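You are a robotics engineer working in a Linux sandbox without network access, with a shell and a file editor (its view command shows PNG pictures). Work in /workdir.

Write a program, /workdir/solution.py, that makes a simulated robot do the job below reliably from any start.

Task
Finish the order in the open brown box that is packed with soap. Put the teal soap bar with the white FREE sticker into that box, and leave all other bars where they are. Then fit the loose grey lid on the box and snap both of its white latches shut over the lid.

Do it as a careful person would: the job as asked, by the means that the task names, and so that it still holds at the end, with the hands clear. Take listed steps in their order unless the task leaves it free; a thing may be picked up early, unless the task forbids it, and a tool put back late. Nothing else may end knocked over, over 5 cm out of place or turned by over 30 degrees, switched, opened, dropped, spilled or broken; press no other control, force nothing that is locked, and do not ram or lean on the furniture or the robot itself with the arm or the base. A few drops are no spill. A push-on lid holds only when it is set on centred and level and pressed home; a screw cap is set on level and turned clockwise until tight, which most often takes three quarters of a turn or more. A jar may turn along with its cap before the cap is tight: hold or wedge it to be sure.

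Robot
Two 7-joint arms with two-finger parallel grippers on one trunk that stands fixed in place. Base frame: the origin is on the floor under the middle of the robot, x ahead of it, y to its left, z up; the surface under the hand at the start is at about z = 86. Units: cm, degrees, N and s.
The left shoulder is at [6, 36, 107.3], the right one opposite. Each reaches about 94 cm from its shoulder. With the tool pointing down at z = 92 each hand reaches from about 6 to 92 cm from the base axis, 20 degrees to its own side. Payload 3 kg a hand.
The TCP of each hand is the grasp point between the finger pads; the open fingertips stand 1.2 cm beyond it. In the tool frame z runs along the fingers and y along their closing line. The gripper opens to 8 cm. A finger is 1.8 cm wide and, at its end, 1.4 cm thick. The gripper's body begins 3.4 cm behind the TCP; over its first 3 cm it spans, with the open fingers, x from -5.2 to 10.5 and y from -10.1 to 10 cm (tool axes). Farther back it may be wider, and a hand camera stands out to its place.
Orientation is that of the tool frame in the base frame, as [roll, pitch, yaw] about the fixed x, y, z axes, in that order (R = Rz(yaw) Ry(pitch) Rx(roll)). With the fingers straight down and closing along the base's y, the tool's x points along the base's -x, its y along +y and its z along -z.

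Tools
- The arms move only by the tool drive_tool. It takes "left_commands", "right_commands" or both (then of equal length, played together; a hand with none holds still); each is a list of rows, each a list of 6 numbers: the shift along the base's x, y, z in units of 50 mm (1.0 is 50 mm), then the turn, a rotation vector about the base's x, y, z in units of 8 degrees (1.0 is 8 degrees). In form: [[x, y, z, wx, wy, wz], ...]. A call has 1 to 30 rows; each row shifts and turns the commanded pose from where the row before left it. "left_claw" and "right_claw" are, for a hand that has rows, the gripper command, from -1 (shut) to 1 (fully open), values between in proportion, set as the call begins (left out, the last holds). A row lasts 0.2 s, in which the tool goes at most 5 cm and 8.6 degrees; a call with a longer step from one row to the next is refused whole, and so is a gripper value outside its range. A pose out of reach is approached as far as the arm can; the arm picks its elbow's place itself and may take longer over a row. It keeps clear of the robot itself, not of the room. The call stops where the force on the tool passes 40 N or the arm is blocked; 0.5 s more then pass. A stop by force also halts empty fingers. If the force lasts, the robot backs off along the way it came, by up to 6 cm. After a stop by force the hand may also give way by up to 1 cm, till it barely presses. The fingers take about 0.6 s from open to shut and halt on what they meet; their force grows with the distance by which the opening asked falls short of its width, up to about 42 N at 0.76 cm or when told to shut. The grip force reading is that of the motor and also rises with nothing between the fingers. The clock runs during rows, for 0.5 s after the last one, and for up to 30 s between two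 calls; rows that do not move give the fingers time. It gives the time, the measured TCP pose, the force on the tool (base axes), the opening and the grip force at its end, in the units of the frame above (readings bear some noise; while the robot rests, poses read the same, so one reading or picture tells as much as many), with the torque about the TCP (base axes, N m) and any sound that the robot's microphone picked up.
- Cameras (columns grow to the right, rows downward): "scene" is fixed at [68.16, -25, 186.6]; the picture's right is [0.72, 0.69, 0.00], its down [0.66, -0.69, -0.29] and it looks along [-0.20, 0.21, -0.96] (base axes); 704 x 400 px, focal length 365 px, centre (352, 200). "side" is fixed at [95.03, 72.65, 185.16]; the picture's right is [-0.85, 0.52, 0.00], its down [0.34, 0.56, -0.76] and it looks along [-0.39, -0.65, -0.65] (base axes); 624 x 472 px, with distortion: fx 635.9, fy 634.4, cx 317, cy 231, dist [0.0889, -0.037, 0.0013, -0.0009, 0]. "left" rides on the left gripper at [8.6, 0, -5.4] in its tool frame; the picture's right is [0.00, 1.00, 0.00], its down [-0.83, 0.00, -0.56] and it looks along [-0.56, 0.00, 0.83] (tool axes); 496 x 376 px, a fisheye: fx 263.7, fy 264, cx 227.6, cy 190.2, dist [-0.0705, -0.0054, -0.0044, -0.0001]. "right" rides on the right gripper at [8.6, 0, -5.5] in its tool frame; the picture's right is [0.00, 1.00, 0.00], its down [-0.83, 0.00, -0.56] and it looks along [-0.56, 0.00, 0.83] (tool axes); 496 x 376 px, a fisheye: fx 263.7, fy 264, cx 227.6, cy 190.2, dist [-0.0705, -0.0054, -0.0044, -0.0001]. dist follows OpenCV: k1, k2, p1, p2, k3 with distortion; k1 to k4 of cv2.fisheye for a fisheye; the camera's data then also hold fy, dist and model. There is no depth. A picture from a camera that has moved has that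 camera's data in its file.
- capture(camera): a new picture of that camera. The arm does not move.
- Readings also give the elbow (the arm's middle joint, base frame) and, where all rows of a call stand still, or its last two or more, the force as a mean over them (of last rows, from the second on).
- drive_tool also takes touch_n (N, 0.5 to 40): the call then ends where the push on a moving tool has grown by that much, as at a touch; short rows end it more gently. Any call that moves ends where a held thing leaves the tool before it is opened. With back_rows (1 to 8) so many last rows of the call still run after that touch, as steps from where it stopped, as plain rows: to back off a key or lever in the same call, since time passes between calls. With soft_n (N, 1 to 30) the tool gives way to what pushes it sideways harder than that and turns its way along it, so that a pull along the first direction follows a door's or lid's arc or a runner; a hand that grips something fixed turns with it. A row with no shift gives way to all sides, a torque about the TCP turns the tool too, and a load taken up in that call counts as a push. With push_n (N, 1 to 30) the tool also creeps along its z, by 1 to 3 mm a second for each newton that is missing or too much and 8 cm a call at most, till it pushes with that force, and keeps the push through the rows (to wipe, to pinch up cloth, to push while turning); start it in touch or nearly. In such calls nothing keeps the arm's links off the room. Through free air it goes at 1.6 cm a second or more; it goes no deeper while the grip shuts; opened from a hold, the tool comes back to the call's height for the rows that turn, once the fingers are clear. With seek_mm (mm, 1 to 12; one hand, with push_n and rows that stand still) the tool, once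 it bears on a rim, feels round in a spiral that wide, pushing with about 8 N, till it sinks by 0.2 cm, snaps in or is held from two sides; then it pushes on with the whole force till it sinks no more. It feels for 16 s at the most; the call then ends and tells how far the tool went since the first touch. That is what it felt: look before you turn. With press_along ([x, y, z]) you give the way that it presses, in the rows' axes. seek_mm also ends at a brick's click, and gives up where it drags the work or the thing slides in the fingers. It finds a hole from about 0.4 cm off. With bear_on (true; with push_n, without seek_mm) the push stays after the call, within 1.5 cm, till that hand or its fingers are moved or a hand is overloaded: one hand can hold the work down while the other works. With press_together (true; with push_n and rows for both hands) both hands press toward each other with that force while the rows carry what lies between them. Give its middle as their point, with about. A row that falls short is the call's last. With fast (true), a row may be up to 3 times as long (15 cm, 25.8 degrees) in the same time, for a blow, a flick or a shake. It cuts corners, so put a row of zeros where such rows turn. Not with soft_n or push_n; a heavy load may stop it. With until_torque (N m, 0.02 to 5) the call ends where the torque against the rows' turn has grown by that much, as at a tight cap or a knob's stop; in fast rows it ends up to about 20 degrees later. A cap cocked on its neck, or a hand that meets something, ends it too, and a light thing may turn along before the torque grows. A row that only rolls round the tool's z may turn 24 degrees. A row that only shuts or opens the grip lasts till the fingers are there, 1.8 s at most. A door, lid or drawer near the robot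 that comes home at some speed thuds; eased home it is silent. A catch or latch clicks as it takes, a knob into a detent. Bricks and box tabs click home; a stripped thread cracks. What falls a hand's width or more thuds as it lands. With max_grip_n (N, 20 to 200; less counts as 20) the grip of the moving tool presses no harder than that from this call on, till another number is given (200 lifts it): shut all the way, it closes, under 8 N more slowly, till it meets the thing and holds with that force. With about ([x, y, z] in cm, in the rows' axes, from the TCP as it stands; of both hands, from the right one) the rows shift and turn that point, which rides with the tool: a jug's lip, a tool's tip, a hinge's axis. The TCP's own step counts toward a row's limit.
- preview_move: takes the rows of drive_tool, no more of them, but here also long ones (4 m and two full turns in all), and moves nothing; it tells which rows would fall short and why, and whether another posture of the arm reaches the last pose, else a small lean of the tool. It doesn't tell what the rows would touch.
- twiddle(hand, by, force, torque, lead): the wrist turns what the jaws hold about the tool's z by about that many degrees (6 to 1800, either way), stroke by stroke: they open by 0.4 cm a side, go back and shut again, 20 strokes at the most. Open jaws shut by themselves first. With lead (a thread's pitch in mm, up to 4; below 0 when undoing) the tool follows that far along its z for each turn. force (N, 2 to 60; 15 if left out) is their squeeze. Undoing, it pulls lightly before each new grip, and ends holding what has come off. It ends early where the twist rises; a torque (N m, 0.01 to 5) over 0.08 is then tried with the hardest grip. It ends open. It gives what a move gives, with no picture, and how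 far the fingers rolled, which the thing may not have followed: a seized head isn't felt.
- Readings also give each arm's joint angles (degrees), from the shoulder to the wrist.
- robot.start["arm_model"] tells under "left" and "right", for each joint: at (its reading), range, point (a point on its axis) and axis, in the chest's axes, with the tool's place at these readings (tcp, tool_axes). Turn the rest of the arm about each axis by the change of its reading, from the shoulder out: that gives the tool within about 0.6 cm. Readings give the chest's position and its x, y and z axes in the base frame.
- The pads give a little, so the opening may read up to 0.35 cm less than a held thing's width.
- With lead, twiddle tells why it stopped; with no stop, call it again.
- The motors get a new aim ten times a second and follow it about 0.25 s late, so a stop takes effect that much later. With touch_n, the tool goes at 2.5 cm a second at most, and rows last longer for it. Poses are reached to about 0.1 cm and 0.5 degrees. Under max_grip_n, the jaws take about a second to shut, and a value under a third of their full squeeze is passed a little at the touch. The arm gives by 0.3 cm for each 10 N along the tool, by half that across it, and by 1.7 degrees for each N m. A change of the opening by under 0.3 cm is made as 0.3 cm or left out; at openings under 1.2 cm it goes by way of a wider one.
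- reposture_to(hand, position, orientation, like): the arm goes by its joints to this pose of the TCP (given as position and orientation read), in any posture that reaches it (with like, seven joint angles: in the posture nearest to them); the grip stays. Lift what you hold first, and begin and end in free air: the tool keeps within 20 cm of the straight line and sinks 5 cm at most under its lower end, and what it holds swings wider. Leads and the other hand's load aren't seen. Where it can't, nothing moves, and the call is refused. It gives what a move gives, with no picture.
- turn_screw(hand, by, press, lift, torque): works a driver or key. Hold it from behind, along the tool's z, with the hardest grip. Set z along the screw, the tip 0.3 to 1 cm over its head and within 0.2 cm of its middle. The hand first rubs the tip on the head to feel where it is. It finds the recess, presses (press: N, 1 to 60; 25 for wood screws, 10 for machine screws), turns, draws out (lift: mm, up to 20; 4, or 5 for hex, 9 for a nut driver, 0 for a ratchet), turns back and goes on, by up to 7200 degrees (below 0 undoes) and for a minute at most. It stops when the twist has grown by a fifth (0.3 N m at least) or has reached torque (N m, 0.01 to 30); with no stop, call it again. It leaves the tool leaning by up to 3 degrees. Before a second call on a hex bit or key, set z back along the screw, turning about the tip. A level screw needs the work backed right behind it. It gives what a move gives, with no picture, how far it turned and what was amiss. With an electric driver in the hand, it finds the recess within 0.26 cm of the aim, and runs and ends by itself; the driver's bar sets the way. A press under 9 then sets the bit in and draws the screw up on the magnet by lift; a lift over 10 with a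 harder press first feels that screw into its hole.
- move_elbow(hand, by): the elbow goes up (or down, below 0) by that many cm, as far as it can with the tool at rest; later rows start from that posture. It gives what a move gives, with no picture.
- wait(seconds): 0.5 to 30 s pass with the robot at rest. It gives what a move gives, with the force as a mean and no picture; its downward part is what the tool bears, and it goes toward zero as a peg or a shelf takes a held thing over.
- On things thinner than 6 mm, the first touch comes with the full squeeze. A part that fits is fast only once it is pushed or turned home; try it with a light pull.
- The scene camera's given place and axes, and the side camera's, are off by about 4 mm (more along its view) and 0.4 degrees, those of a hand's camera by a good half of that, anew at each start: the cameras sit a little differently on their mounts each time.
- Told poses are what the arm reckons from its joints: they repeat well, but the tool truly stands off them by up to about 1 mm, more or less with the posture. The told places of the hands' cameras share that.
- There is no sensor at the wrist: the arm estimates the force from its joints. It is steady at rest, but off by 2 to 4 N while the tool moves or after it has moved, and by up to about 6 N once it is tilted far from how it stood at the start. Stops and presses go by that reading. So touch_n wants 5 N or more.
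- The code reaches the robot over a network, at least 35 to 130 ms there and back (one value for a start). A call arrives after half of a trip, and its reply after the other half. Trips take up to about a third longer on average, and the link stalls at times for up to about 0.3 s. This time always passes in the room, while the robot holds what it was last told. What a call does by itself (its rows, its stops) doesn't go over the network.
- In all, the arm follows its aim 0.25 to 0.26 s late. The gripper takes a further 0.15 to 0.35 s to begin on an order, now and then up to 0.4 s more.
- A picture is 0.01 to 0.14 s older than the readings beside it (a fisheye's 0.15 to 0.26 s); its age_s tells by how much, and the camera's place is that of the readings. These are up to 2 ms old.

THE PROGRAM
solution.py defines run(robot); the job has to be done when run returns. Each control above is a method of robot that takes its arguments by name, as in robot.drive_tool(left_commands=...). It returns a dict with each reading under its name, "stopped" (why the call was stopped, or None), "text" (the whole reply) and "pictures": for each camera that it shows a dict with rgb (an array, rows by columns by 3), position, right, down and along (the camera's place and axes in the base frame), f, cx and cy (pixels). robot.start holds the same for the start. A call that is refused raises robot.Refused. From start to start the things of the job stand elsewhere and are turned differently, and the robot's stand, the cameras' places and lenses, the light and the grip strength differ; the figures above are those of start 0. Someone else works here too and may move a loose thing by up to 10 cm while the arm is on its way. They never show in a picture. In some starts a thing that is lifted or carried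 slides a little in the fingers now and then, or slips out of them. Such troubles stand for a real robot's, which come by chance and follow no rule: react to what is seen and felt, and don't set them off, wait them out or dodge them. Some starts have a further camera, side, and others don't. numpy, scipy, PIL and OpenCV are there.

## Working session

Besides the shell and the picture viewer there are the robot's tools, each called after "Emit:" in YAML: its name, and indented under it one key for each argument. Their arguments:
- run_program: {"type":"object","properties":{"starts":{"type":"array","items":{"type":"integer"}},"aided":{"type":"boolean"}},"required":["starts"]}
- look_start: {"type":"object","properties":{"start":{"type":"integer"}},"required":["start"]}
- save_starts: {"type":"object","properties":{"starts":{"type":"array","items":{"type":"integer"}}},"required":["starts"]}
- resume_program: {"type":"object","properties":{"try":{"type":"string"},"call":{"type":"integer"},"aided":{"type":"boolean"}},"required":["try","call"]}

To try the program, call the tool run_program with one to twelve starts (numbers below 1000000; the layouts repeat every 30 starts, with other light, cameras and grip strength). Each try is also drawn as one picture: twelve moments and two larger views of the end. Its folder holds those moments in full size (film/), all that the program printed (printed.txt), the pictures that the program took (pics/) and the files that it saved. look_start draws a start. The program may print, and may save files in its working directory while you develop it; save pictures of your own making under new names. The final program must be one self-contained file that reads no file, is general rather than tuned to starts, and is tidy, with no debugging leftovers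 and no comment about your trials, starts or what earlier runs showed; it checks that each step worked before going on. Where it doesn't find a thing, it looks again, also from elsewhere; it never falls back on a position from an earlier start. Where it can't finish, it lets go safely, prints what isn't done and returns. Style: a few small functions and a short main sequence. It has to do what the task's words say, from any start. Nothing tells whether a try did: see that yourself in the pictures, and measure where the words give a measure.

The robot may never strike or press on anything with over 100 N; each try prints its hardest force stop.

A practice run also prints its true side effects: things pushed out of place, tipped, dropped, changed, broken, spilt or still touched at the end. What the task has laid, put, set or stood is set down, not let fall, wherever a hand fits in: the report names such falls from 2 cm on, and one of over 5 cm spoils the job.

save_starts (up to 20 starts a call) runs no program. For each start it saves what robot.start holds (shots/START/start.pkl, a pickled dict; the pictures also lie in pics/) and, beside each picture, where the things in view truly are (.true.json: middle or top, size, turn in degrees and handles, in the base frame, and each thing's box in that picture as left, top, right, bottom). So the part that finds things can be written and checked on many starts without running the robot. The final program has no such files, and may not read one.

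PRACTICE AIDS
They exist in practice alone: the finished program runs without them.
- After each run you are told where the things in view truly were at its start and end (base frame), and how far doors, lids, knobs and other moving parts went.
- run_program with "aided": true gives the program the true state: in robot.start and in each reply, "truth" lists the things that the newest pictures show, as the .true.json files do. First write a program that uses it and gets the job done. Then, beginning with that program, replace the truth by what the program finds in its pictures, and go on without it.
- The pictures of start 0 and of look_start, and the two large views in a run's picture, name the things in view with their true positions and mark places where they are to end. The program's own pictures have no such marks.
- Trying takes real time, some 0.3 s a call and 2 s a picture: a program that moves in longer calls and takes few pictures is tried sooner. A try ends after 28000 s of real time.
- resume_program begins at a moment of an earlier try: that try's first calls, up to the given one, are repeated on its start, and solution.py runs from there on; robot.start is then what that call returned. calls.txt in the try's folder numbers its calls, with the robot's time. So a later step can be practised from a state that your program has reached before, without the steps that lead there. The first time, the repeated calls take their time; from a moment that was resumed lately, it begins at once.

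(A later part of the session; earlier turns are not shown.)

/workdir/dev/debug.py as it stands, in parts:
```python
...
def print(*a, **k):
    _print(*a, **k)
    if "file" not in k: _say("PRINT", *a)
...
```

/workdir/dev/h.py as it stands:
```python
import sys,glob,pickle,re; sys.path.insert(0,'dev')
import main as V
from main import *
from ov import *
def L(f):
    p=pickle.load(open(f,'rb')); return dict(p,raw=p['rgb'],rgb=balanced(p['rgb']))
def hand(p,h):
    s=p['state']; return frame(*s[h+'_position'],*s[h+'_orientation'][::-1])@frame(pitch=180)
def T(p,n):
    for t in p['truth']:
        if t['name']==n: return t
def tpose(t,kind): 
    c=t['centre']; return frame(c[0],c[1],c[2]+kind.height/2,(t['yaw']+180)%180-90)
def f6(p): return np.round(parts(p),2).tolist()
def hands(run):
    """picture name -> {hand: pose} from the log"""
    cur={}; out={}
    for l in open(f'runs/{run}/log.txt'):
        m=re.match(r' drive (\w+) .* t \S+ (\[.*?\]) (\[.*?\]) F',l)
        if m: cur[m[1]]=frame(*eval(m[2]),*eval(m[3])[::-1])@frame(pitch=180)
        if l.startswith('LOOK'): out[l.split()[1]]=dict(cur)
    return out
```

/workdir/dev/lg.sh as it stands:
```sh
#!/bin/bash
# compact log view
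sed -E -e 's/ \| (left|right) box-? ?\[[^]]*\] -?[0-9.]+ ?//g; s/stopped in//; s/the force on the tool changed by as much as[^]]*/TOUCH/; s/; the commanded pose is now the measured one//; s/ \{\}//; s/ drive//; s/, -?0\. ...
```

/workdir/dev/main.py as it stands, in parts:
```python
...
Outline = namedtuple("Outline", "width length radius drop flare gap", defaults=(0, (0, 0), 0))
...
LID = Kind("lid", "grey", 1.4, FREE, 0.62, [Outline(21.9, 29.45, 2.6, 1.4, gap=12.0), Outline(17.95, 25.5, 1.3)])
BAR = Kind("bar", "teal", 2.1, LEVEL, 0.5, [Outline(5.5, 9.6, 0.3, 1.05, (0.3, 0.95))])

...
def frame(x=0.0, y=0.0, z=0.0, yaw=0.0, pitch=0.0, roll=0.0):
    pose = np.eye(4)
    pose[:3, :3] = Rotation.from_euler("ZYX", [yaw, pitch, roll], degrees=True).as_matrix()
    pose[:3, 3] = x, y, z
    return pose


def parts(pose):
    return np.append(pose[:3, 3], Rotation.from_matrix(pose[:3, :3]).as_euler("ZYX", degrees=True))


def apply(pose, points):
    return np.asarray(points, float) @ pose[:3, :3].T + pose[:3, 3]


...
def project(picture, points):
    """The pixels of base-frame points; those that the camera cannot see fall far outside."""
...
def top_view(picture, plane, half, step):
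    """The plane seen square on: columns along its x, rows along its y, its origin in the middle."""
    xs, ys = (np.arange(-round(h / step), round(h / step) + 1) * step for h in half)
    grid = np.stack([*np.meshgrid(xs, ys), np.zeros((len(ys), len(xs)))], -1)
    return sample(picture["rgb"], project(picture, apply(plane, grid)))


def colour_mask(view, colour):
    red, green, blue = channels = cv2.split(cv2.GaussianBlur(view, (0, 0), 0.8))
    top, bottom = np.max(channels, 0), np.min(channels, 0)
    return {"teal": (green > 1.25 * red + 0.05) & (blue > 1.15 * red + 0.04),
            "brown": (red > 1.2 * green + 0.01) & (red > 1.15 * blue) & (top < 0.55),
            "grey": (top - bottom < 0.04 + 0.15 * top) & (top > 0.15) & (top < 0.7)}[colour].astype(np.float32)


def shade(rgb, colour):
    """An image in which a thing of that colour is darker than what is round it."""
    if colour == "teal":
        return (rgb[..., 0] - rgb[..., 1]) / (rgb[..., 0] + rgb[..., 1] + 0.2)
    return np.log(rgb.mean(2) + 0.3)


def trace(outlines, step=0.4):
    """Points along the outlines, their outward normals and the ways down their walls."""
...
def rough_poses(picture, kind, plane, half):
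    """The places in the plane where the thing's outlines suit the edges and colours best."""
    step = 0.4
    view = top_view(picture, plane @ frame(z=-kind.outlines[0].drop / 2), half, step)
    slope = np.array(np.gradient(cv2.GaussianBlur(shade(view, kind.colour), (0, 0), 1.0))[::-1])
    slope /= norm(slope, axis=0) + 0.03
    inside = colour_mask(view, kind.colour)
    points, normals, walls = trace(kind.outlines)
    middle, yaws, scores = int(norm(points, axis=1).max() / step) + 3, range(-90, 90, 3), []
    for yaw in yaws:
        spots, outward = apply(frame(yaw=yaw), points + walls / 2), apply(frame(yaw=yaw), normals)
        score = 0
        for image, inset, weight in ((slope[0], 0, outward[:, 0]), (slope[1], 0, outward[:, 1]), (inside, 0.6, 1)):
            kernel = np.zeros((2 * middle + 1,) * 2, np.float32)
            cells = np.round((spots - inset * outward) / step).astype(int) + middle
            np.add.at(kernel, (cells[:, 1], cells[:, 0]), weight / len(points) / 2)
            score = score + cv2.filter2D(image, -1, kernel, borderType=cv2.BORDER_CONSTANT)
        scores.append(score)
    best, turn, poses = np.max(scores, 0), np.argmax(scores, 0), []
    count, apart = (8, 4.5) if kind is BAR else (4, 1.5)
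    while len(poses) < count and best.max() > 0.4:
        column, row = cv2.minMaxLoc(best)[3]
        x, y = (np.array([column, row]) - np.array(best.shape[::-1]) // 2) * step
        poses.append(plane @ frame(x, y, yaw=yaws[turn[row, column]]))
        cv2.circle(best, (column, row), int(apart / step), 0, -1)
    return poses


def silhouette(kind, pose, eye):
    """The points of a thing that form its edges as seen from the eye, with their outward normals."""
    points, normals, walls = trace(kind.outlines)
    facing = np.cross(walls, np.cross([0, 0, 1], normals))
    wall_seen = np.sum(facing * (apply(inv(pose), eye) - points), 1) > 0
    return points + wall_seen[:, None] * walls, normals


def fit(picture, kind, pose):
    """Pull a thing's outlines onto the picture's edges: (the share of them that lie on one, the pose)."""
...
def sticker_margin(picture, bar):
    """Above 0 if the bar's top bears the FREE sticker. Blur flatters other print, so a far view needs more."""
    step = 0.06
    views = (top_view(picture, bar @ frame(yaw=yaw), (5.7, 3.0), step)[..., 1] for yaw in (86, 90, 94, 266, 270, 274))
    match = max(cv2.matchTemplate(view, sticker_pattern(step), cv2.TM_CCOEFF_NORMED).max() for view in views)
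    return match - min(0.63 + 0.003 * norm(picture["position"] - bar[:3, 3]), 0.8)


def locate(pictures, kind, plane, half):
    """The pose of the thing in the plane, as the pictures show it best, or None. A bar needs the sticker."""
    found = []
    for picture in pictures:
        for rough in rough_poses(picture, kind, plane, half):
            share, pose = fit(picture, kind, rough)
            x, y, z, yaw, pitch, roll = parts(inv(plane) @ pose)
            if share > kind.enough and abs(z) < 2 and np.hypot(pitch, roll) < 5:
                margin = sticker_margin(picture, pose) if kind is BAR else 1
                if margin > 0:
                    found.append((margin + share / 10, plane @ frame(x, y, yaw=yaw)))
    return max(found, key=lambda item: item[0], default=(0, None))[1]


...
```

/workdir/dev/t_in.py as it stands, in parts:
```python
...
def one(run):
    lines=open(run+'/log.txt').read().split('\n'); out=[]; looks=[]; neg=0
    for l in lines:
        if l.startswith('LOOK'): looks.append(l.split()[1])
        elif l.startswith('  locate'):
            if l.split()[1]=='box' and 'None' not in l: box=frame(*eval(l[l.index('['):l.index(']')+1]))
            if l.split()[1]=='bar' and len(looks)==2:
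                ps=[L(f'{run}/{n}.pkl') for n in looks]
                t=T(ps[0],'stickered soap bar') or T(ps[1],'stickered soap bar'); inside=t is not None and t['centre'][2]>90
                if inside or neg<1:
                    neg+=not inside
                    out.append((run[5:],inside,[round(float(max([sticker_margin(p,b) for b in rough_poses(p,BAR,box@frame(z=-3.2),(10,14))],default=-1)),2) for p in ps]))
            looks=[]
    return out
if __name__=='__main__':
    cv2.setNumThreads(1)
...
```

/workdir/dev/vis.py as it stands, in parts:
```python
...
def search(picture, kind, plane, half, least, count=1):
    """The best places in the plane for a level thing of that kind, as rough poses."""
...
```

```bash
cd /workdir && bash dev/lg.sh runs/017_start128/log.txt | sed -E 's/el \[[^]]*\]//' | cut -c1-170 | grep -A9 -E "locate bar .* \((0|1)\.[0-9]s\)" | grep -vE "^LOOK|^--" | head -90
```

```text
  locate bar [51.63,33.4,88.1,168.86] (0.4s)
 left n=3 {'touch_n': 12} t 46.9 [51.63,33.37,92.08] [179.8,0.0,78.8] F [-1.1,0.5,-1.1] op 8.0  
  locate bar [51.82,34.13,88.1,168.99] (0.9s)
 left n=1 {'touch_n': 12} t 48.6 [51.85,34.17,90.91] [-179.4,0.0,78.8] F [0.9,-0.6,-0.1] op 8.0  
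 left n=9 {'touch_n': 8} t 51.0 [51.85,34.16,87.55] [179.9,0.0,78.8] F [0.1,-0.7,0.8] op 8.0  
 left n=1 {'left_claw': -1.0} t 52.6 [51.87,34.18,87.55] [-180.0,0.1,79.1] F [0.0,0.6,0.5] op 6.08  
 left n=4 t 54.2 [51.89,34.14,95.48] [179.9,0.1,79.2] F [1.5,-0.3,-0.9] op 5.05  [' row 4 (left hand): the held thing left the tool']
PRINT pack_bar: what the left hand held slipped out
 left n=5 t 55.8 [51.84,34.11,112.97] [179.8,0.0,79.2] F [0.7,1.0,-0.9] op 0.0  
 right n=18 t 60.0 [48.0,-13.93,123.02] [-179.7,-14.9,179.9] F [2.7,-2.2,-3.0] op 8.0  
 left n=17 t 63.9 [47.98,23.94,123.04] [-179.8,-15.0,179.9] F [-0.6,0.4,-1.9] op 0.0  
  locate bar [52.46,33.64,88.1,171.03] (0.5s)
 left n=3 {'touch_n': 12} t 110.2 [52.45,33.63,92.15] [-180.0,-0.1,80.8] F [1.6,1.2,0.5] op 8.0  
  locate bar [52.62,34.46,88.1,171.01] (0.6s)
 left n=1 {'touch_n': 12} t 112.0 [52.68,34.48,90.94] [-179.6,0.3,81.3] F [-0.2,0.0,-2.3] op 8.0  
 left n=9 {'touch_n': 8} t 114.4 [52.56,34.5,87.44] [180.0,-0.1,80.8] F [0.7,0.4,-0.2] op 8.0  
 left n=1 {'left_claw': -1.0} t 116.0 [52.57,34.49,87.44] [180.0,-0.1,80.8] F [0.6,0.5,0.0] op 6.08  
 left n=4 t 117.4 [52.55,34.53,95.49] [180.0,-0.2,80.7] F [0.8,0.0,-3.3] op 6.08  
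 left n=10 t 118.5 [54.91,28.23,98.39] [179.8,-0.1,84.4] F [-0.3,1.1,-1.3] op 5.05  ['heard: thud',' row 4 (left hand): the held thing left the tool']
PRINT pack_bar: what the left hand held slipped out
 left n=4 t 119.9 [54.89,28.25,113.03] [179.7,-0.1,84.3] F [-0.3,0.2,-1.1] op 0.0  
 right n=18 t 124.1 [48.04,-13.96,123.01] [179.8,-14.8,179.9] F [0.2,-0.8,-1.8] op 8.0  
 left n=16 t 127.8 [48.06,24.02,123.12] [179.7,-15.0,-179.9] F [0.1,0.5,-2.5] op 0.0  
  locate bar [53.73,30.79,88.1,172.48] (0.3s)
 left n=3 {'touch_n': 12} t 173.2 [53.66,30.84,92.08] [179.9,0.0,82.8] F [1.0,0.2,-0.1] op 8.0  
  locate bar [53.91,31.59,88.1,172.61] (0.4s)
 left n=1 {'touch_n': 12} t 174.8 [53.93,31.54,91.0] [179.9,0.0,82.3] F [0.3,0.4,-0.6] op 8.0  
 left n=9 {'touch_n': 8} t 177.1 [53.89,31.69,87.43] [180.0,-0.1,82.8] F [1.1,1.0,-0.6] op 8.0  
 left n=1 {'left_claw': -1.0} t 178.8 [53.93,31.66,87.44] [-179.9,-0.1,82.8] F [0.6,0.3,-1.1] op 6.08  
 left n=4 t 180.3 [53.92,31.72,95.12] [-179.6,0.0,82.8] F [1.2,0.5,-0.7] op 0.0  [' row 4 (left hand): the held thing left the tool']
PRINT pack_bar: what the left hand held slipped out
 left n=5 t 181.9 [53.91,31.76,113.02] [-179.6,0.0,82.7] F [0.2,0.1,-1.8] op 0.0  
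 right n=18 t 186.0 [47.94,-13.96,122.94] [-179.8,-14.9,179.7] F [1.0,-0.3,-0.3] op 8.0  
 left n=17 t 190.0 [47.99,23.87,123.06] [-179.8,-14.9,179.9] F [0.9,-0.2,-2.2] op 0.0  
  locate bar [53.92,30.83,88.1,172.67] (0.3s)
 left n=3 {'touch_n': 12} t 235.5 [53.87,30.81,92.09] [-179.8,0.1,82.8] F [0.4,1.2,-1.4] op 7.98  
  locate bar [54.02,31.56,88.1,172.42] (0.5s)
 left n=1 {'touch_n': 12} t 237.2 [54.01,31.58,90.95] [180.0,-0.1,82.5] F [-1.1,0.8,-1.4] op 7.98  
 left n=9 {'touch_n': 8} t 239.5 [54.06,31.57,87.44] [180.0,-0.1,82.4] F [0.2,-0.3,1.3] op 7.98  
 left n=1 {'left_claw': -1.0} t 241.2 [54.07,31.57,87.45] [180.0,-0.2,82.4] F [0.2,-0.6,0.9] op 6.08  
 left n=4 t 242.6 [53.99,31.6,95.43] [180.0,-0.2,82.4] F [1.1,1.3,-2.3] op 6.08  
 left n=9 t 244.9 [60.33,14.57,104.94] [179.7,0.1,91.9] F [-0.6,0.0,-2.2] op 6.08  
 left n=10 t 247.5 [61.06,-8.16,105.08] [-179.9,0.2,91.7] F [0.4,1.6,-2.6] op 6.08  
 left n=30 {'touch_n': 6} t 254.2 [61.02,-8.29,96.59] [-179.7,-0.1,92.0] F [0.8,0.8,-0.8] op 6.08  [" row 30 (left hand): TOUCH]
 left n=1 {'left_claw': 0.9199999999999999} t 255.4 [61.02,-8.29,96.6] [-179.7,-0.1,92.0] F [0.7,0.8,0.3] op 7.66  
 left n=3 t 256.6 [61.06,-8.24,104.61] [-179.7,0.0,92.0] F [0.0,1.6,-1.6] op 7.66  
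```

```bash
cd /workdir && cat dev/ov.py; cat > /tmp/t3.py <<'E'
import sys; sys.path.insert(0,'dev')
from h import *
from PIL import Image
def draw(p,kind,poses,s=2):
    im=cv2.resize(p['raw'],None,fx=s,fy=s,interpolation=cv2.INTER_CUBIC)
    for q,c in zip(poses,[(255,0,0),(0,0,255),(255,255,0)]):
        pts,_=silhouette(kind,q,p['position'])
        for u in project(p,apply(q,pts)): cv2.circle(im,tuple(np.round((u+.5)*s-.5).astype(int)),1,c,-1)
    return im
a=L('runs/017_start115/11_left.pkl'); b=L('runs/017_start115/12_left.pkl')
t=frame(48.3,31.5,88.1,-121)
Image.fromarray(np.hstack([draw(a,BAR,[frame(48.2,31.64,88.1,-121.26)]),draw(b,BAR,[frame(47.19,30.28,88.1,-120.99),t])])).save('/tmp/v.png')
print(fit(b,BAR,t)[0],f6(fit(b,BAR,t)[1]))
for r in rough_poses(b,BAR,t,(18,18)):
    s,q=fit(b,BAR,r); print(f6(r),s,f6(q),sticker_margin(b,q))
E
python3 /tmp/t3.py
```

```text
import sys; sys.path.insert(0,'dev')
import numpy as np, cv2
def overlay(V,p,items,sc=2,crop=True):
    im=cv2.resize(np.clip(p["rgb"]*220,0,255).astype(np.uint8)[...,::-1].copy(),None,fx=sc,fy=sc,interpolation=cv2.INTER_CUBIC)
    for kind,pose,col in items:
        pts,_=V.silhouette(kind,pose,p['position']); U=(V.project(p,V.apply(pose,pts))+.5)*sc-.5
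        for u in U: cv2.circle(im,tuple(np.round(u).astype(int)),1,col,-1)
    if crop:
        U=U[U[:,0]>0]; a=np.maximum(U.min(0)-30,0).astype(int); b=(U.max(0)+30).astype(int); im=im[a[1]:b[1],a[0]:b[0]]
    return im
def sheet(ims,cols,out='view/a.jpg'):
    H=max(i.shape[0] for i in ims);W=max(i.shape[1] for i in ims)
    ims=[cv2.copyMakeBorder(i,0,H-i.shape[0],0,W-i.shape[1],0) for i in ims]
    while len(ims)%cols: ims.append(ims[0]*0)
    cv2.imwrite(out,np.vstack([np.hstack(ims[k:k+cols]) for k in range(0,len(ims),cols)]))
1.0 [48.04, 31.76, 88.1, -120.97, 0.0, -0.0]
[47.34, 30.68, 88.1, -121.0, 0.0, 0.0] 0.625 [47.19, 30.28, 88.1, -120.95, -0.0, -0.0] 0.2675639463556505
```

View /tmp/v.png

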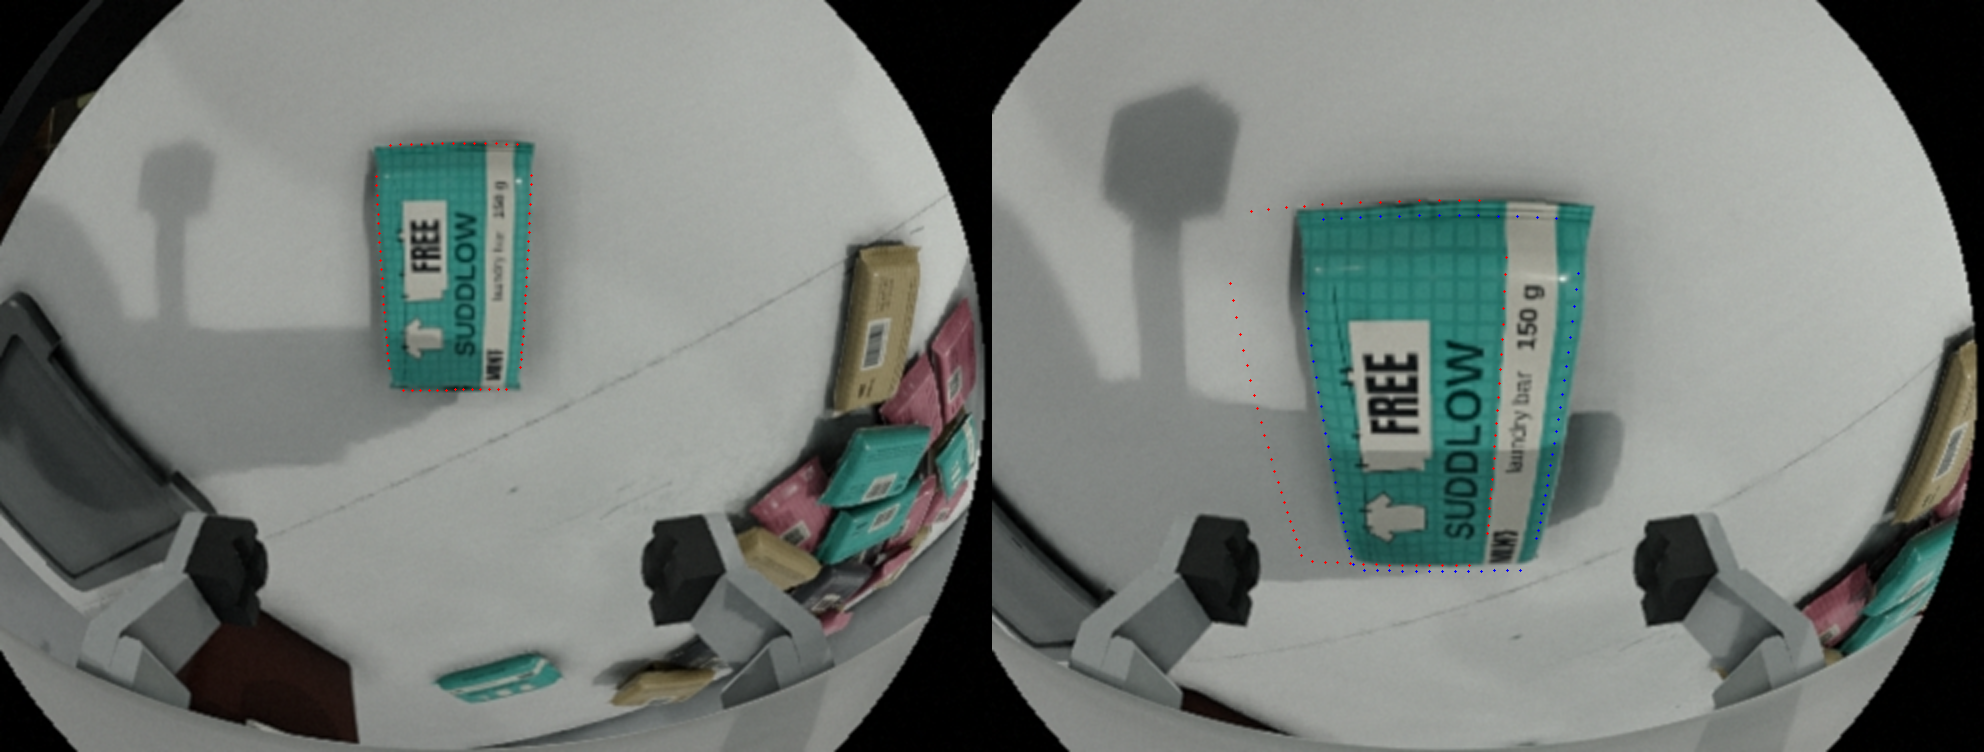

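```bash
cd /workdir && cat > /tmp/t4.py <<'E'
import sys; sys.path.insert(0,'dev')
from h import *
import os
# collect bar approach pictures with a known true pose
def collect():
    out=[]
    for run in sorted(glob.glob('runs/0*_*')):
        if not os.path.exists(run+'/log.txt'): continue
        try: H=hands(run[5:])
        except Exception as e: continue
        last=None
        for f in sorted(glob.glob(run+'/*.pkl')):
            n=os.path.basename(f)[:-4]; h=n.split('_')[-1]
            p=pickle.load(open(f,'rb'))
            if 'truth' not in p: continue
            t=T(p,'stickered soap bar')
            if h=='scene' or n not in H or h not in H[n]: continue
            hp=H[n][h]
            if t is None or t['centre'][2]>87.2: continue
            tp=tpose(t,BAR)
            rel=parts(inv(tp)@hp)
            if np.hypot(rel[0],rel[1])<2.5 and rel[2]<16: out.append((f,tp,hp,rel[2]))
    return out
C=collect(); pickle.dump(C,open('/tmp/C.pkl','wb')); print(len(C))
for f,tp,hp,z in C:
    p=L(f); ref=tp if (inv(tp)@hp@frame(yaw=-90))[0,0]>0 else tp@frame(yaw=180)
    q=locate([p],BAR,ref,(18,18)); s,q2=fit(p,BAR,ref)
    print(f[5:],round(z),None if q is None else np.round(parts(inv(ref)@q)[:2],2),round(s,2),np.round(parts(inv(ref)@q2)[:2],2))
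E
python3 /tmp/t4.py | sort -k2,2n -s | awk '{print}' | cut -c1-90
```

```text
31
010_start33/08_left.pkl 4 [-0.07 -0.79] 0.9 [-0.07 -0.76]
010_start47/18_left.pkl 4 [ 0.14 -1.48] 0.79 [ 0.14 -0.75]
010_start52/08_left.pkl 4 [0.08 0.25] 1.0 [0.07 0.24]
011_start33/15_left.pkl 4 [-0.03 -0.7 ] 0.88 [-0.03 -0.69]
011_start33/27_left.pkl 4 [ 0.02 -0.72] 0.83 [ 0.01 -0.71]
011_start61/15_left.pkl 4 [ 0.18 -0.49] 0.83 [ 0.18 -0.43]
012_start74/12_left.pkl 4 [ 0.1  -0.75] 0.83 [0.09 0.08]
014_start0/08_left.pkl 4 [-0.09 -0.37] 0.88 [-0.09 -0.35]
016_start47/24_left.pkl 4 [ 0.1  -1.35] 0.82 [ 0.09 -0.73]
016_start60/24_left.pkl 4 [ 0.39 -0.77] 0.75 [ 0.4  -0.01]
010_start33/07_left.pkl 14 [ 0.02 -0.53] 0.92 [ 0.03 -0.53]
010_start33/15_left.pkl 14 [-0.18 -0.39] 1.0 [-0.18 -0.39]
010_start33/17_left.pkl 14 [-0.06 -0.56] 0.97 [-0.06 -0.56]
010_start33/26_left.pkl 14 [-0.01 -0.53] 1.0 [-0.01 -0.53]
010_start42/07_left.pkl 14 [ 0.03 -0.12] 1.0 [ 0.03 -0.12]
010_start42/15_left.pkl 14 [ 0.09 -0.1 ] 1.0 [ 0.09 -0.1 ]
010_start47/07_left.pkl 14 [ 0.09 -0.81] 0.88 [ 0.09 -0.79]
010_start47/17_left.pkl 14 [ 0.13 -0.72] 0.93 [ 0.13 -0.72]
010_start52/07_left.pkl 14 [0.13 0.37] 1.0 [0.12 0.37]
011_start33/11_left.pkl 14 [-0.05 -0.53] 0.96 [-0.05 -0.53]
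011_start33/14_left.pkl 14 [ 0.05 -0.55] 1.0 [ 0.05 -0.55]
011_start33/26_left.pkl 14 [ 0.01 -0.51] 0.94 [ 0.01 -0.5 ]
011_start47/11_left.pkl 14 [ 0.05 -0.8 ] 0.9 [ 0.05 -0.79]
011_start47/13_left.pkl 14 [ 0.12 -0.72] 0.88 [ 0.12 -0.72]
011_start61/14_left.pkl 14 [ 0.26 -0.43] 0.94 [ 0.26 -0.42]
012_start67/11_left.pkl 14 [ 0.36 -0.31] 1.0 [ 0.36 -0.32]
012_start74/11_left.pkl 14 [ 0.09 -0.23] 0.83 [ 0.09 -0.2 ]
014_start0/07_left.pkl 14 [-0.15 -0.37] 0.97 [-0.15 -0.37]
016_start47/11_left.pkl 14 [ 0.09 -0.72] 0.94 [ 0.09 -0.72]
016_start47/23_left.pkl 14 [ 0.1  -0.78] 0.92 [ 0.1  -0.78]
016_start60/23_left.pkl 14 [ 0.36 -0.12] 0.82 [ 0.35 -0.11]
```

```bash
cd /workdir && cat > /tmp/t5.py <<'E'
import sys; sys.path.insert(0,'dev')
from h import *
from PIL import Image
b=L('runs/017_start115/12_left.pkl')
t=frame(48.2,31.64,88.1,-121.26)
view=top_view(b,t@frame(z=-.525),(10,10),0.4)
sh=cv2.GaussianBlur(shade(view,'teal'),(0,0),1.0)
sl=np.array(np.gradient(sh)[::-1]); sl/=norm(sl,axis=0)+.03
ins=colour_mask(view,'teal')
g=lambda a:np.repeat(np.clip(a*255,0,255)[...,None],3,2)
im=np.hstack([np.clip(view*200,0,255),g(sh+.7),g(sl[0]/2+.5),g(sl[1]/2+.5),g(ins)]).astype(np.uint8)
Image.fromarray(cv2.resize(im,None,fx=7,fy=7,interpolation=0)).save('/tmp/v.png')
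np.set_printoptions(precision=2,suppress=True,linewidth=200)
print(sl[0][25,12:38]); print(ins[25,12:38]); print(sl[1][6:45,24])
pts,n,w=trace(BAR.outlines); s=pts+w/2
print(np.unique(np.round(s[:,0]/.4)),np.unique(np.round(s[:,1]/.4)))
E
python3 /tmp/t5.py
```

```text
[-0.08 -0.19 -0.27 -0.39 -0.58 -0.63  0.21  0.65 -0.18 -0.78 -0.81 -0.62  0.62  0.8   0.79  0.63  0.09 -0.6  -0.76 -0.66  0.64  0.76  0.62  0.28  0.07  0.04]
[0. 0. 0. 0. 0. 0. 1. 0. 0. 0. 1. 1. 1. 1. 0. 0. 0. 0. 0. 1. 1. 0. 0. 0. 0. 0.]
[-0.02 -0.25 -0.62 -0.79 -0.8  -0.64 -0.22 -0.01  0.07  0.15  0.06 -0.08 -0.09  0.04  0.03 -0.11 -0.11  0.05  0.09  0.08  0.21  0.29  0.02 -0.19 -0.18 -0.04  0.09  0.08  0.09  0.12  0.31  0.65  0.78
  0.76  0.59  0.23  0.02 -0.    0.  ]
[-7. -6. -5. -4. -3. -2. -1.  0.  1.  2.  3.  4.  5.  6.  7.] [-13. -11. -10.  -9.  -8.  -7.  -6.  -5.  -4.  -3.  -2.  -1.  -0.   1.   2.   3.   4.   5.   6.   7.   8.   9.  10.  11.  13.]
```

View /tmp/v.png

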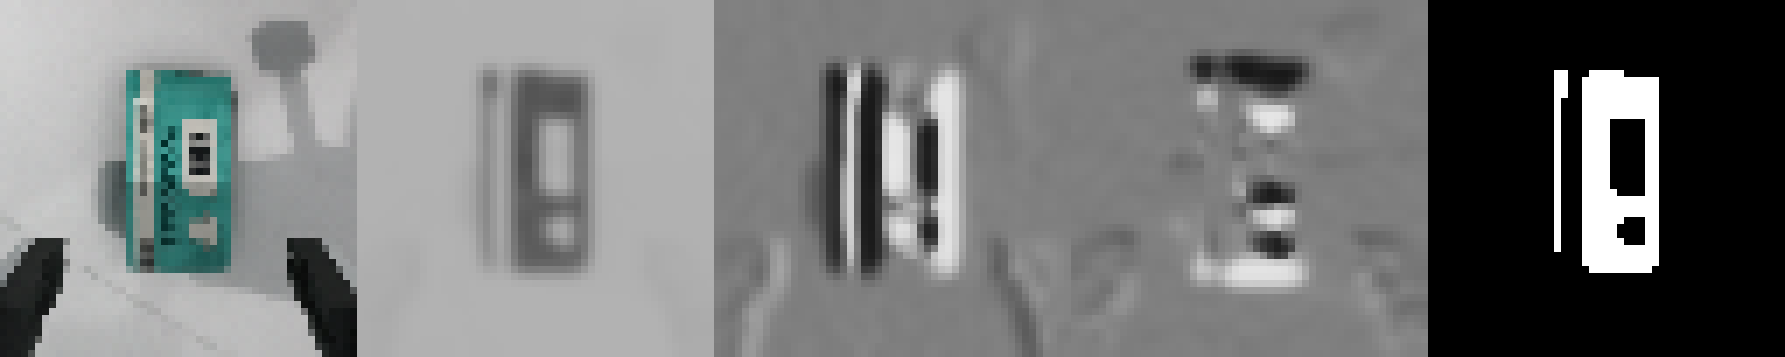

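```bash
cd /workdir && cat > /tmp/t6.py <<'E'
import sys; sys.path.insert(0,'dev')
from h import *
import os, multiprocessing as mp
cv2.setNumThreads(1)
src=open('dev/main.py').read()
def variant(*reps):
    s=src
    for a,b in reps: assert s.count(a)==1,a; s=s.replace(a,b)
    m=type(sys)('m'); exec(s,m.__dict__); return m
CL=("inside = colour_mask(view, kind.colour)","inside = cv2.morphologyEx(colour_mask(view, kind.colour), cv2.MORPH_CLOSE, np.ones((5, 5)))")
PR=("for rough in rough_poses(picture, kind, plane, half):","for rough in [plane] + rough_poses(picture, kind, plane, half):")
SH=("margin + share / 10","margin + share / 2")
VS=[variant(),variant(CL),variant(CL,PR,SH),variant(PR,SH)]
items=[]
for run in sorted(glob.glob('runs/01*_*')):
    if not os.path.exists(run+'/log.txt'): continue
    H=hands(run[5:])
    for n,hs in H.items():
        h=n.split('_')[-1]
        if h in hs:
            hp=hs[h]; z=hp[2,3]-88.1
            if (abs(z-14)<.4 or abs(z-4)<.4) and hp[2,2]>.97: items.append((f'{run}/{n}.pkl',hp,round(z)))
def job(it):
    f,hp,z=it; p=L(f); x,y,_,yaw=parts(hp)[:4]; prior=frame(x,y,88.1,yaw-90)
    s,ref=max((fit(p,BAR,prior@frame(a,b)) for a in (0,-1,1) for b in (0,-.8,.8)),key=lambda i:i[0])
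    if s<.6 or sticker_margin(p,ref)<0: return
    out=[]
    for M in VS:
        q=M.locate([p],M.BAR,prior,(18,18)); out.append([9,9] if q is None else parts(inv(ref)@q)[:2])
    return f,z,s,np.array(out)
with mp.Pool() as P: R=[r for r in P.map(job,items,4) if r]
print(len(items),len(R))
for z in (14,4):
    E=np.array([r[3] for r in R if r[1]==z]); print(z,len(E))
    for k in range(len(VS)): print(' ',k,'lateral>.3',(abs(E[:,k,0])>.3).sum(),'along>.3',(abs(E[:,k,1])>.3).sum(),'none',(E[:,k,0]==9).sum())
E
OMP_NUM_THREADS=1 python3 /tmp/t6.py
```

```text
231 208
14 117
  0 lateral>.3 0 along>.3 3 none 0
  1 lateral>.3 0 along>.3 3 none 0
  2 lateral>.3 0 along>.3 4 none 0
  3 lateral>.3 0 along>.3 3 none 0
4 91
  0 lateral>.3 13 along>.3 7 none 0
  1 lateral>.3 1 along>.3 8 none 1
  2 lateral>.3 1 along>.3 9 none 1
  3 lateral>.3 0 along>.3 11 none 0
```

```bash
cd /workdir && cat >> /tmp/t6.py <<'E'
np.set_printoptions(precision=2,suppress=True,linewidth=200)
for f,z,s,E in R:
    if abs(E[1:]).max()>.3: print(f[5:],z,round(s,2),E.round(2).tolist())
E
OMP_NUM_THREADS=1 python3 /tmp/t6.py | tail -22
```

```text
010_start32/07_left.pkl 14 0.79 [[0.01, -0.38], [0.02, -0.28], [0.01, -0.07], [0.01, -0.38]]
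010_start33/17_left.pkl 14 0.78 [[-0.0, -1.38], [-0.0, -1.38], [-0.0, -1.38], [-0.0, -1.38]]
010_start45/08_left.pkl 4 0.85 [[0.0, 0.0], [0.0, -0.01], [0.0, -0.01], [-0.0, 0.58]]
010_start47/10_left.pkl 4 0.85 [[0.0, -0.0], [-0.0, 0.68], [-0.0, 0.68], [-0.0, 0.68]]
010_start47/18_left.pkl 4 0.85 [[0.0, 0.74], [0.0, -0.0], [0.0, -0.0], [0.0, 0.74]]
010_start51/08_left.pkl 4 0.85 [[-0.0, 0.8], [-0.01, 0.8], [-0.01, 0.8], [-0.01, 0.8]]
010_start51/16_left.pkl 4 0.83 [[0.0, -0.65], [0.0, -0.65], [-0.0, -0.0], [-0.0, -0.0]]
010_start51/24_left.pkl 4 0.82 [[0.0, -0.63], [-0.0, -0.56], [-0.0, -0.0], [-0.0, -0.0]]
011_start47/15_left.pkl 14 0.65 [[0.0, -1.7], [-0.0, -1.71], [-0.0, -1.71], [0.0, -1.7]]
011_start51/63_left.pkl 4 0.83 [[0.0, -0.63], [0.0, -0.61], [-0.0, -0.0], [-0.0, -0.0]]
011_start51/81_left.pkl 4 0.83 [[-0.01, 0.01], [-0.01, 0.02], [-0.01, 0.65], [-0.01, 0.65]]
011_start51/97_left.pkl 4 0.83 [[-0.0, 0.02], [-0.0, 0.71], [-0.0, 0.71], [-0.0, 0.02]]
012_start51/26_left.pkl 4 0.83 [[-0.0, 0.71], [-0.0, 0.71], [-0.0, 0.71], [-0.0, 0.71]]
012_start51/29_left.pkl 4 0.83 [[-0.0, 0.0], [-0.0, 0.0], [-0.01, 0.66], [-0.01, 0.66]]
012_start76/12_left.pkl 4 0.85 [[-0.0, 0.68], [0.0, 0.0], [0.0, 0.0], [-0.0, 0.68]]
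014_start1/08_left.pkl 4 0.67 [[-0.01, -0.0], [9.0, 9.0], [9.0, 9.0], [-0.01, -0.0]]
016_start47/24_left.pkl 4 0.85 [[0.0, 0.0], [0.0, 0.01], [0.0, 0.69], [0.0, 0.0]]
016_start60/11_left.pkl 14 0.79 [[-0.0, -0.26], [0.0, -0.31], [0.0, -0.31], [-0.0, -0.27]]
017_start101/23_left.pkl 14 0.78 [[0.0, -0.02], [0.0, 0.0], [0.02, 0.38], [0.0, -0.02]]
017_start128/36_left.pkl 4 0.88 [[-0.01, 0.0], [-0.0, -0.0], [-0.0, -0.0], [-0.01, 0.76]]
017_start128/48_left.pkl 4 0.86 [[-0.0, 0.01], [0.0, -0.0], [0.0, -0.0], [-0.0, 0.75]]
017_start149/12_left.pkl 4 0.85 [[-0.01, 0.01], [-0.01, 0.01], [-0.01, 0.65], [-0.01, 0.65]]
```

```bash
cd /workdir && cat > /tmp/t7.py <<'E'
import sys; sys.path.insert(0,'dev')
from h import *
from PIL import Image
def draw(p,kind,poses,s=2):
    im=cv2.resize(p['raw'],None,fx=s,fy=s,interpolation=cv2.INTER_CUBIC)
    for q,c in zip(poses,[(255,0,0),(0,0,255),(255,255,0)]):
        pts,_=silhouette(kind,q,p['position'])
        for u in project(p,apply(q,pts)): cv2.circle(im,tuple(np.round((u+.5)*s-.5).astype(int)),1,c,-1)
    return im[120:640,220:700]
ims=[]
for f,t in (('016_start47/24_left',frame(76.3,25.0,88.1,-140)),('017_start128/12_left',frame(51.5,33.3,88.1,169)),('017_start149/12_left',frame(48.8,21.5,88.1,172)),('012_start74/12_left',None)):
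    p=L(f'runs/{f}.pkl')
    if t is None: t=tpose(T(p,'stickered soap bar'),BAR)
    q=locate([p],BAR,t,(18,18)); print(f6(inv(t)@q))
    ims.append(draw(p,BAR,[q,t]))
Image.fromarray(np.hstack(ims)).save('/tmp/v.png')
E
python3 /tmp/t7.py
```

```text
[0.1, -1.43, 0.0, -0.06, 0.0, 0.0]
[-0.15, -0.88, 0.0, -0.18, 0.0, 0.0]
[0.0, -0.88, 0.0, 0.47, 0.0, 0.0]
[-0.1, 0.76, 0.0, 0.44, 0.0, 0.0]
```

View /tmp/v.png

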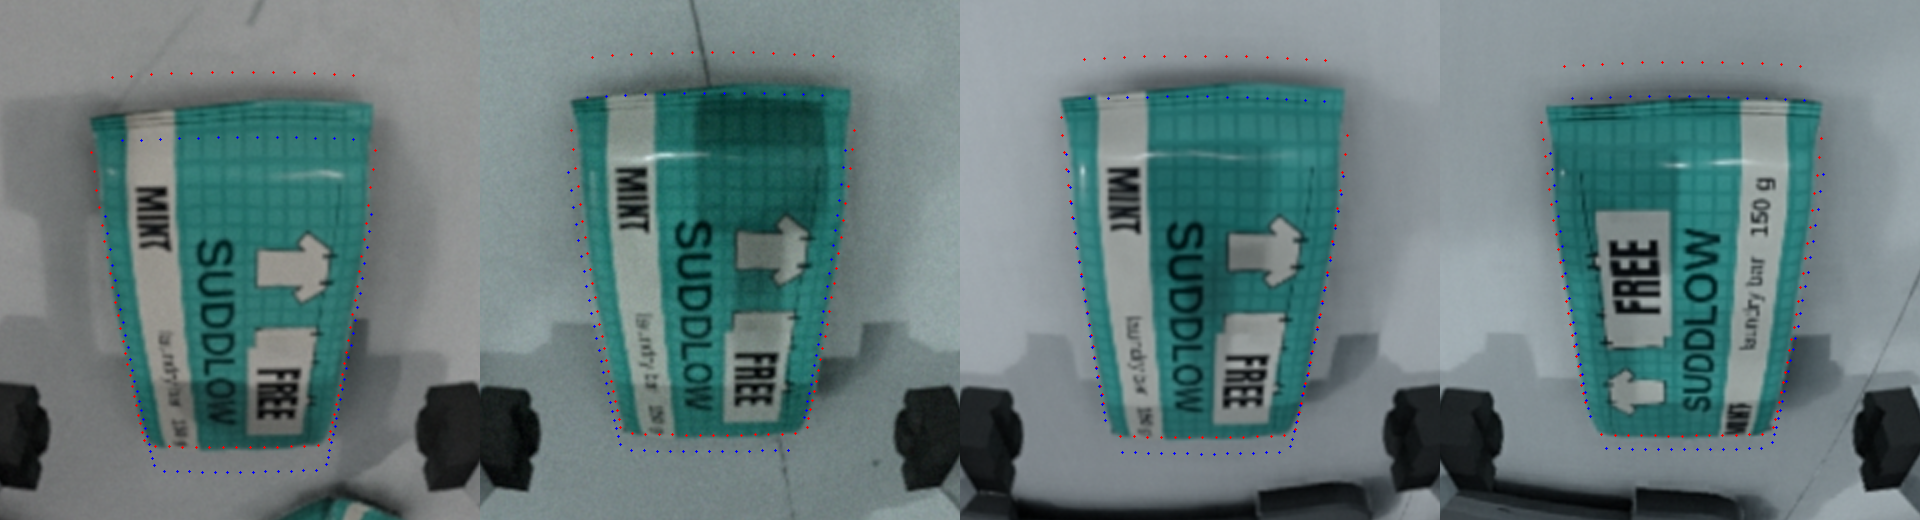

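```bash
cd /workdir && cat > /tmp/t8.py <<'E'
import sys; sys.path.insert(0,'dev')
from h import *
import os, multiprocessing as mp
cv2.setNumThreads(1)
src=open('dev/main.py').read()
def variant(*reps):
    s=src
    for a,b in reps: assert s.count(a)==1,a; s=s.replace(a,b)
    m=type(sys)('m'); exec(s,m.__dict__); return m
CL=("inside = colour_mask(view, kind.colour)","inside = cv2.morphologyEx(colour_mask(view, kind.colour), cv2.MORPH_CLOSE, np.ones((5, 5)))")
PR=("for rough in rough_poses(picture, kind, plane, half):","for rough in [plane] + rough_poses(picture, kind, plane, half):")
SH=("margin + share / 10","margin + share / 2")
M1=("Outline(5.5, 9.6, 0.3, 1.05, (0.3, 0.95))","Outline(5.5, 8.6, 0.3, 1.05, (0.3, 1.4))")
M2=("Outline(5.5, 9.6, 0.3, 1.05, (0.3, 0.95))","Outline(5.5, 8.4, 0.3, 1.2, (0.3, 1.5))")
FU=("points + walls / 2","points + walls")
VS=[variant(),variant(CL,FU,M1),variant(CL,FU,M2),variant(CL,FU,M2,PR,SH),variant(FU,M2,PR,SH)]
if __name__=='__main__':
    items=[]
    for run in sorted(glob.glob('runs/01*_*')):
        if not os.path.exists(run+'/log.txt'): continue
        H=hands(run[5:])
        for n,hs in H.items():
            h=n.split('_')[-1]
            if h in hs:
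                hp=hs[h]; z=hp[2,3]-88.1
                if (abs(z-14)<.4 or abs(z-4)<.4) and hp[2,2]>.97: items.append((f'{run}/{n}.pkl',hp,round(z)))
    def job(it):
        f,hp,z=it; p=L(f); x,y,_,yaw=parts(hp)[:4]; prior=frame(x,y,88.1,yaw-90)
        out=[]
        for M in VS:
            q=M.locate([p],M.BAR,prior,(18,18)); out.append(None if q is None else (q,M.fit(p,M.BAR,q)[0]))
        return f,z,out
    with mp.Pool() as P: R=P.map(job,items,4)
    pickle.dump(R,open('/tmp/R8.pkl','wb'))
    for k in range(len(VS)):
        D=[];S={4:[],14:[]}
        for a,b in zip(R,R[1:]):
            if a[1]==14 and b[1]==4 and a[2][k] and b[2][k] and os.path.dirname(a[0])==os.path.dirname(b[0]): D.append(abs(parts(inv(a[2][k][0])@b[2][k][0])[:2]))
        for r in R:
            if r[2][k]: S[r[1]].append(r[2][k][1])
        D=np.array(D); print(k,'found',len(S[14]),len(S[4]),'share',np.round(np.percentile(S[14],[5,50]),2),np.round(np.percentile(S[4],[5,50]),2),'lat',np.round(np.percentile(D[:,0],[50,90,97]),2),'along',np.round(np.percentile(D[:,1],[50,90,97]),2))
E
OMP_NUM_THREADS=1 python3 /tmp/t8.py
```

```text
multiprocessing.pool.RemoteTraceback: 
"""
Traceback (most recent call last):
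  File "/tmp/t8.py", line 31, in job
    q=M.locate([p],M.BAR,prior,(18,18)); out.append(None if q is None else (q,M.fit(p,M.BAR,q)[0]))
  File "<string>", line 236, in locate
  File "<string>", line 150, in rough_poses
IndexError: index 31 is out of bounds for axis 1 with size 31
"""

The above exception was the direct cause of the following exception:

Traceback (most recent call last):
  File "/tmp/t8.py", line 33, in <module>
    with mp.Pool() as P: R=P.map(job,items,4)
                           ~~~~~^^^^^^^^^^^^^
IndexError: index 31 is out of bounds for axis 1 with size 31
```

```bash
cd /workdir && sed -i 's/int(norm(points, axis=1).max() \/ step) + 3/int(norm(points + walls, axis=1).max() \/ step) + 3/' dev/main.py && grep -n "norm(points + walls" dev/main.py && OMP_NUM_THREADS=1 python3 /tmp/t8.py
```

```text
143:    middle, yaws, scores = int(norm(points + walls, axis=1).max() / step) + 3, range(-90, 90, 3), []
0 found 128 95 share [0.68 0.91] [0.6  0.83] lat [0.05 1.66 1.74] along [0.38 0.75 1.95]
1 found 128 96 share [0.77 0.97] [0.71 0.99] lat [0.04 0.12 1.72] along [0.09 0.3  4.05]
2 found 128 97 share [0.83 1.  ] [0.71 0.98] lat [0.04 0.12 2.45] along [0.08 0.28 4.09]
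3 found 128 97 share [0.83 1.  ] [0.71 0.98] lat [0.04 0.12 2.45] along [0.08 0.28 4.09]
4 found 128 97 share [0.83 1.  ] [0.73 0.98] lat [0.04 0.12 2.45] along [0.08 0.27 4.09]
```

```bash
cd /workdir && cat > /tmp/t9.py <<'E'
import sys; sys.path.insert(0,'/tmp')
from t8 import *
VS=[VS[0],VS[3],VS[4]]
items=[];boxes=[]
for run in sorted(glob.glob('runs/01[1267]_*')):
    lines=open(run+'/log.txt').read().split('\n'); seen=0; box=None
    for i,l in enumerate(lines):
        if l.startswith('LOOK') and '_scene' in l and lines[i+1].startswith('  locate bar') and seen<2:
            seen+=1
            m=re.search(r'\[.*\]',lines[i+1]); ref=eval(m[0]) if m else None
            for j in (2,1,0): items.append((f'{run}/{lines[i-j].split()[1]}.pkl',ref))
        if l.startswith('  watch box'): box=frame(*eval(re.search(r'\[.*\]',l)[0]))
        if l.startswith('  bar_in_box'): boxes.append((f'{run}/{lines[i-1].split()[1]}.pkl',box,'True' in l))
def job(it):
    f,ref=it; p=L(f); out=[]
    for M in VS:
        q=M.locate([p],M.BAR,frame(60,5,88.1),(45,55))
        out.append('-' if q is None else 'ok' if ref and norm(q[:2,3]-ref[:2])<2.2 else 'BAD%s'%f6(q)[:2])
    return f,out
def job2(it):
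    f,box,was=it; p=L(f)
    return f,was,[round(max([M.sticker_margin(p,b) for b in M.rough_poses(p,M.BAR,box@frame(z=-3.2),(10,14))],default=-1),2) for M in VS]
with mp.Pool() as P: R=P.map(job,items,3); B=P.map(job2,boxes,4)
pickle.dump((R,B),open('/tmp/R9.pkl','wb'))
for k in range(len(VS)):
    print(k,{c:(sum(r[1][k]=='ok' for r in R if c in r[0]),sum(c in r[0] for r in R)) for c in ('left','right','scene')},[(r[0][5:],r[1][k]) for r in R if 'BAD' in r[1][k]])
    print('  in box: pos',sorted(b[2][k] for b in B if b[1])[:6],'neg',sorted(b[2][k] for b in B if not b[1])[-6:])
E
OMP_NUM_THREADS=1 python3 /tmp/t9.py
```

```text
0 {'left': (38, 45), 'right': (10, 45), 'scene': (29, 45)} [('012_start51/08_left.pkl', 'BAD[48.3, 36.57]'), ('012_start73/10_scene.pkl', 'BAD[32.29, 28.33]')]
  in box: pos [np.float64(0.19), np.float64(0.2), np.float64(0.2), np.float64(0.21), np.float64(0.21), np.float64(0.21)] neg [np.float64(-0.08), np.float64(-0.07), np.float64(-0.07), np.float64(-0.06), np.float64(-0.06), np.float64(-0.05)]
1 {'left': (38, 45), 'right': (10, 45), 'scene': (31, 45)} [('012_start51/08_left.pkl', 'BAD[48.34, 36.64]')]
  in box: pos [np.float64(0.2), np.float64(0.2), np.float64(0.2), np.float64(0.2), np.float64(0.21), np.float64(0.22)] neg [np.float64(-0.07), np.float64(-0.07), np.float64(-0.07), np.float64(-0.07), np.float64(-0.06), np.float64(-0.05)]
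2 {'left': (38, 45), 'right': (10, 45), 'scene': (31, 45)} [('012_start51/08_left.pkl', 'BAD[48.34, 36.64]')]
  in box: pos [np.float64(0.19), np.float64(0.2), np.float64(0.2), np.float64(0.21), np.float64(0.21), np.float64(0.21)] neg [np.float64(-0.07), np.float64(-0.07), np.float64(-0.07), np.float64(-0.06), np.float64(-0.06), np.float64(-0.05)]
```

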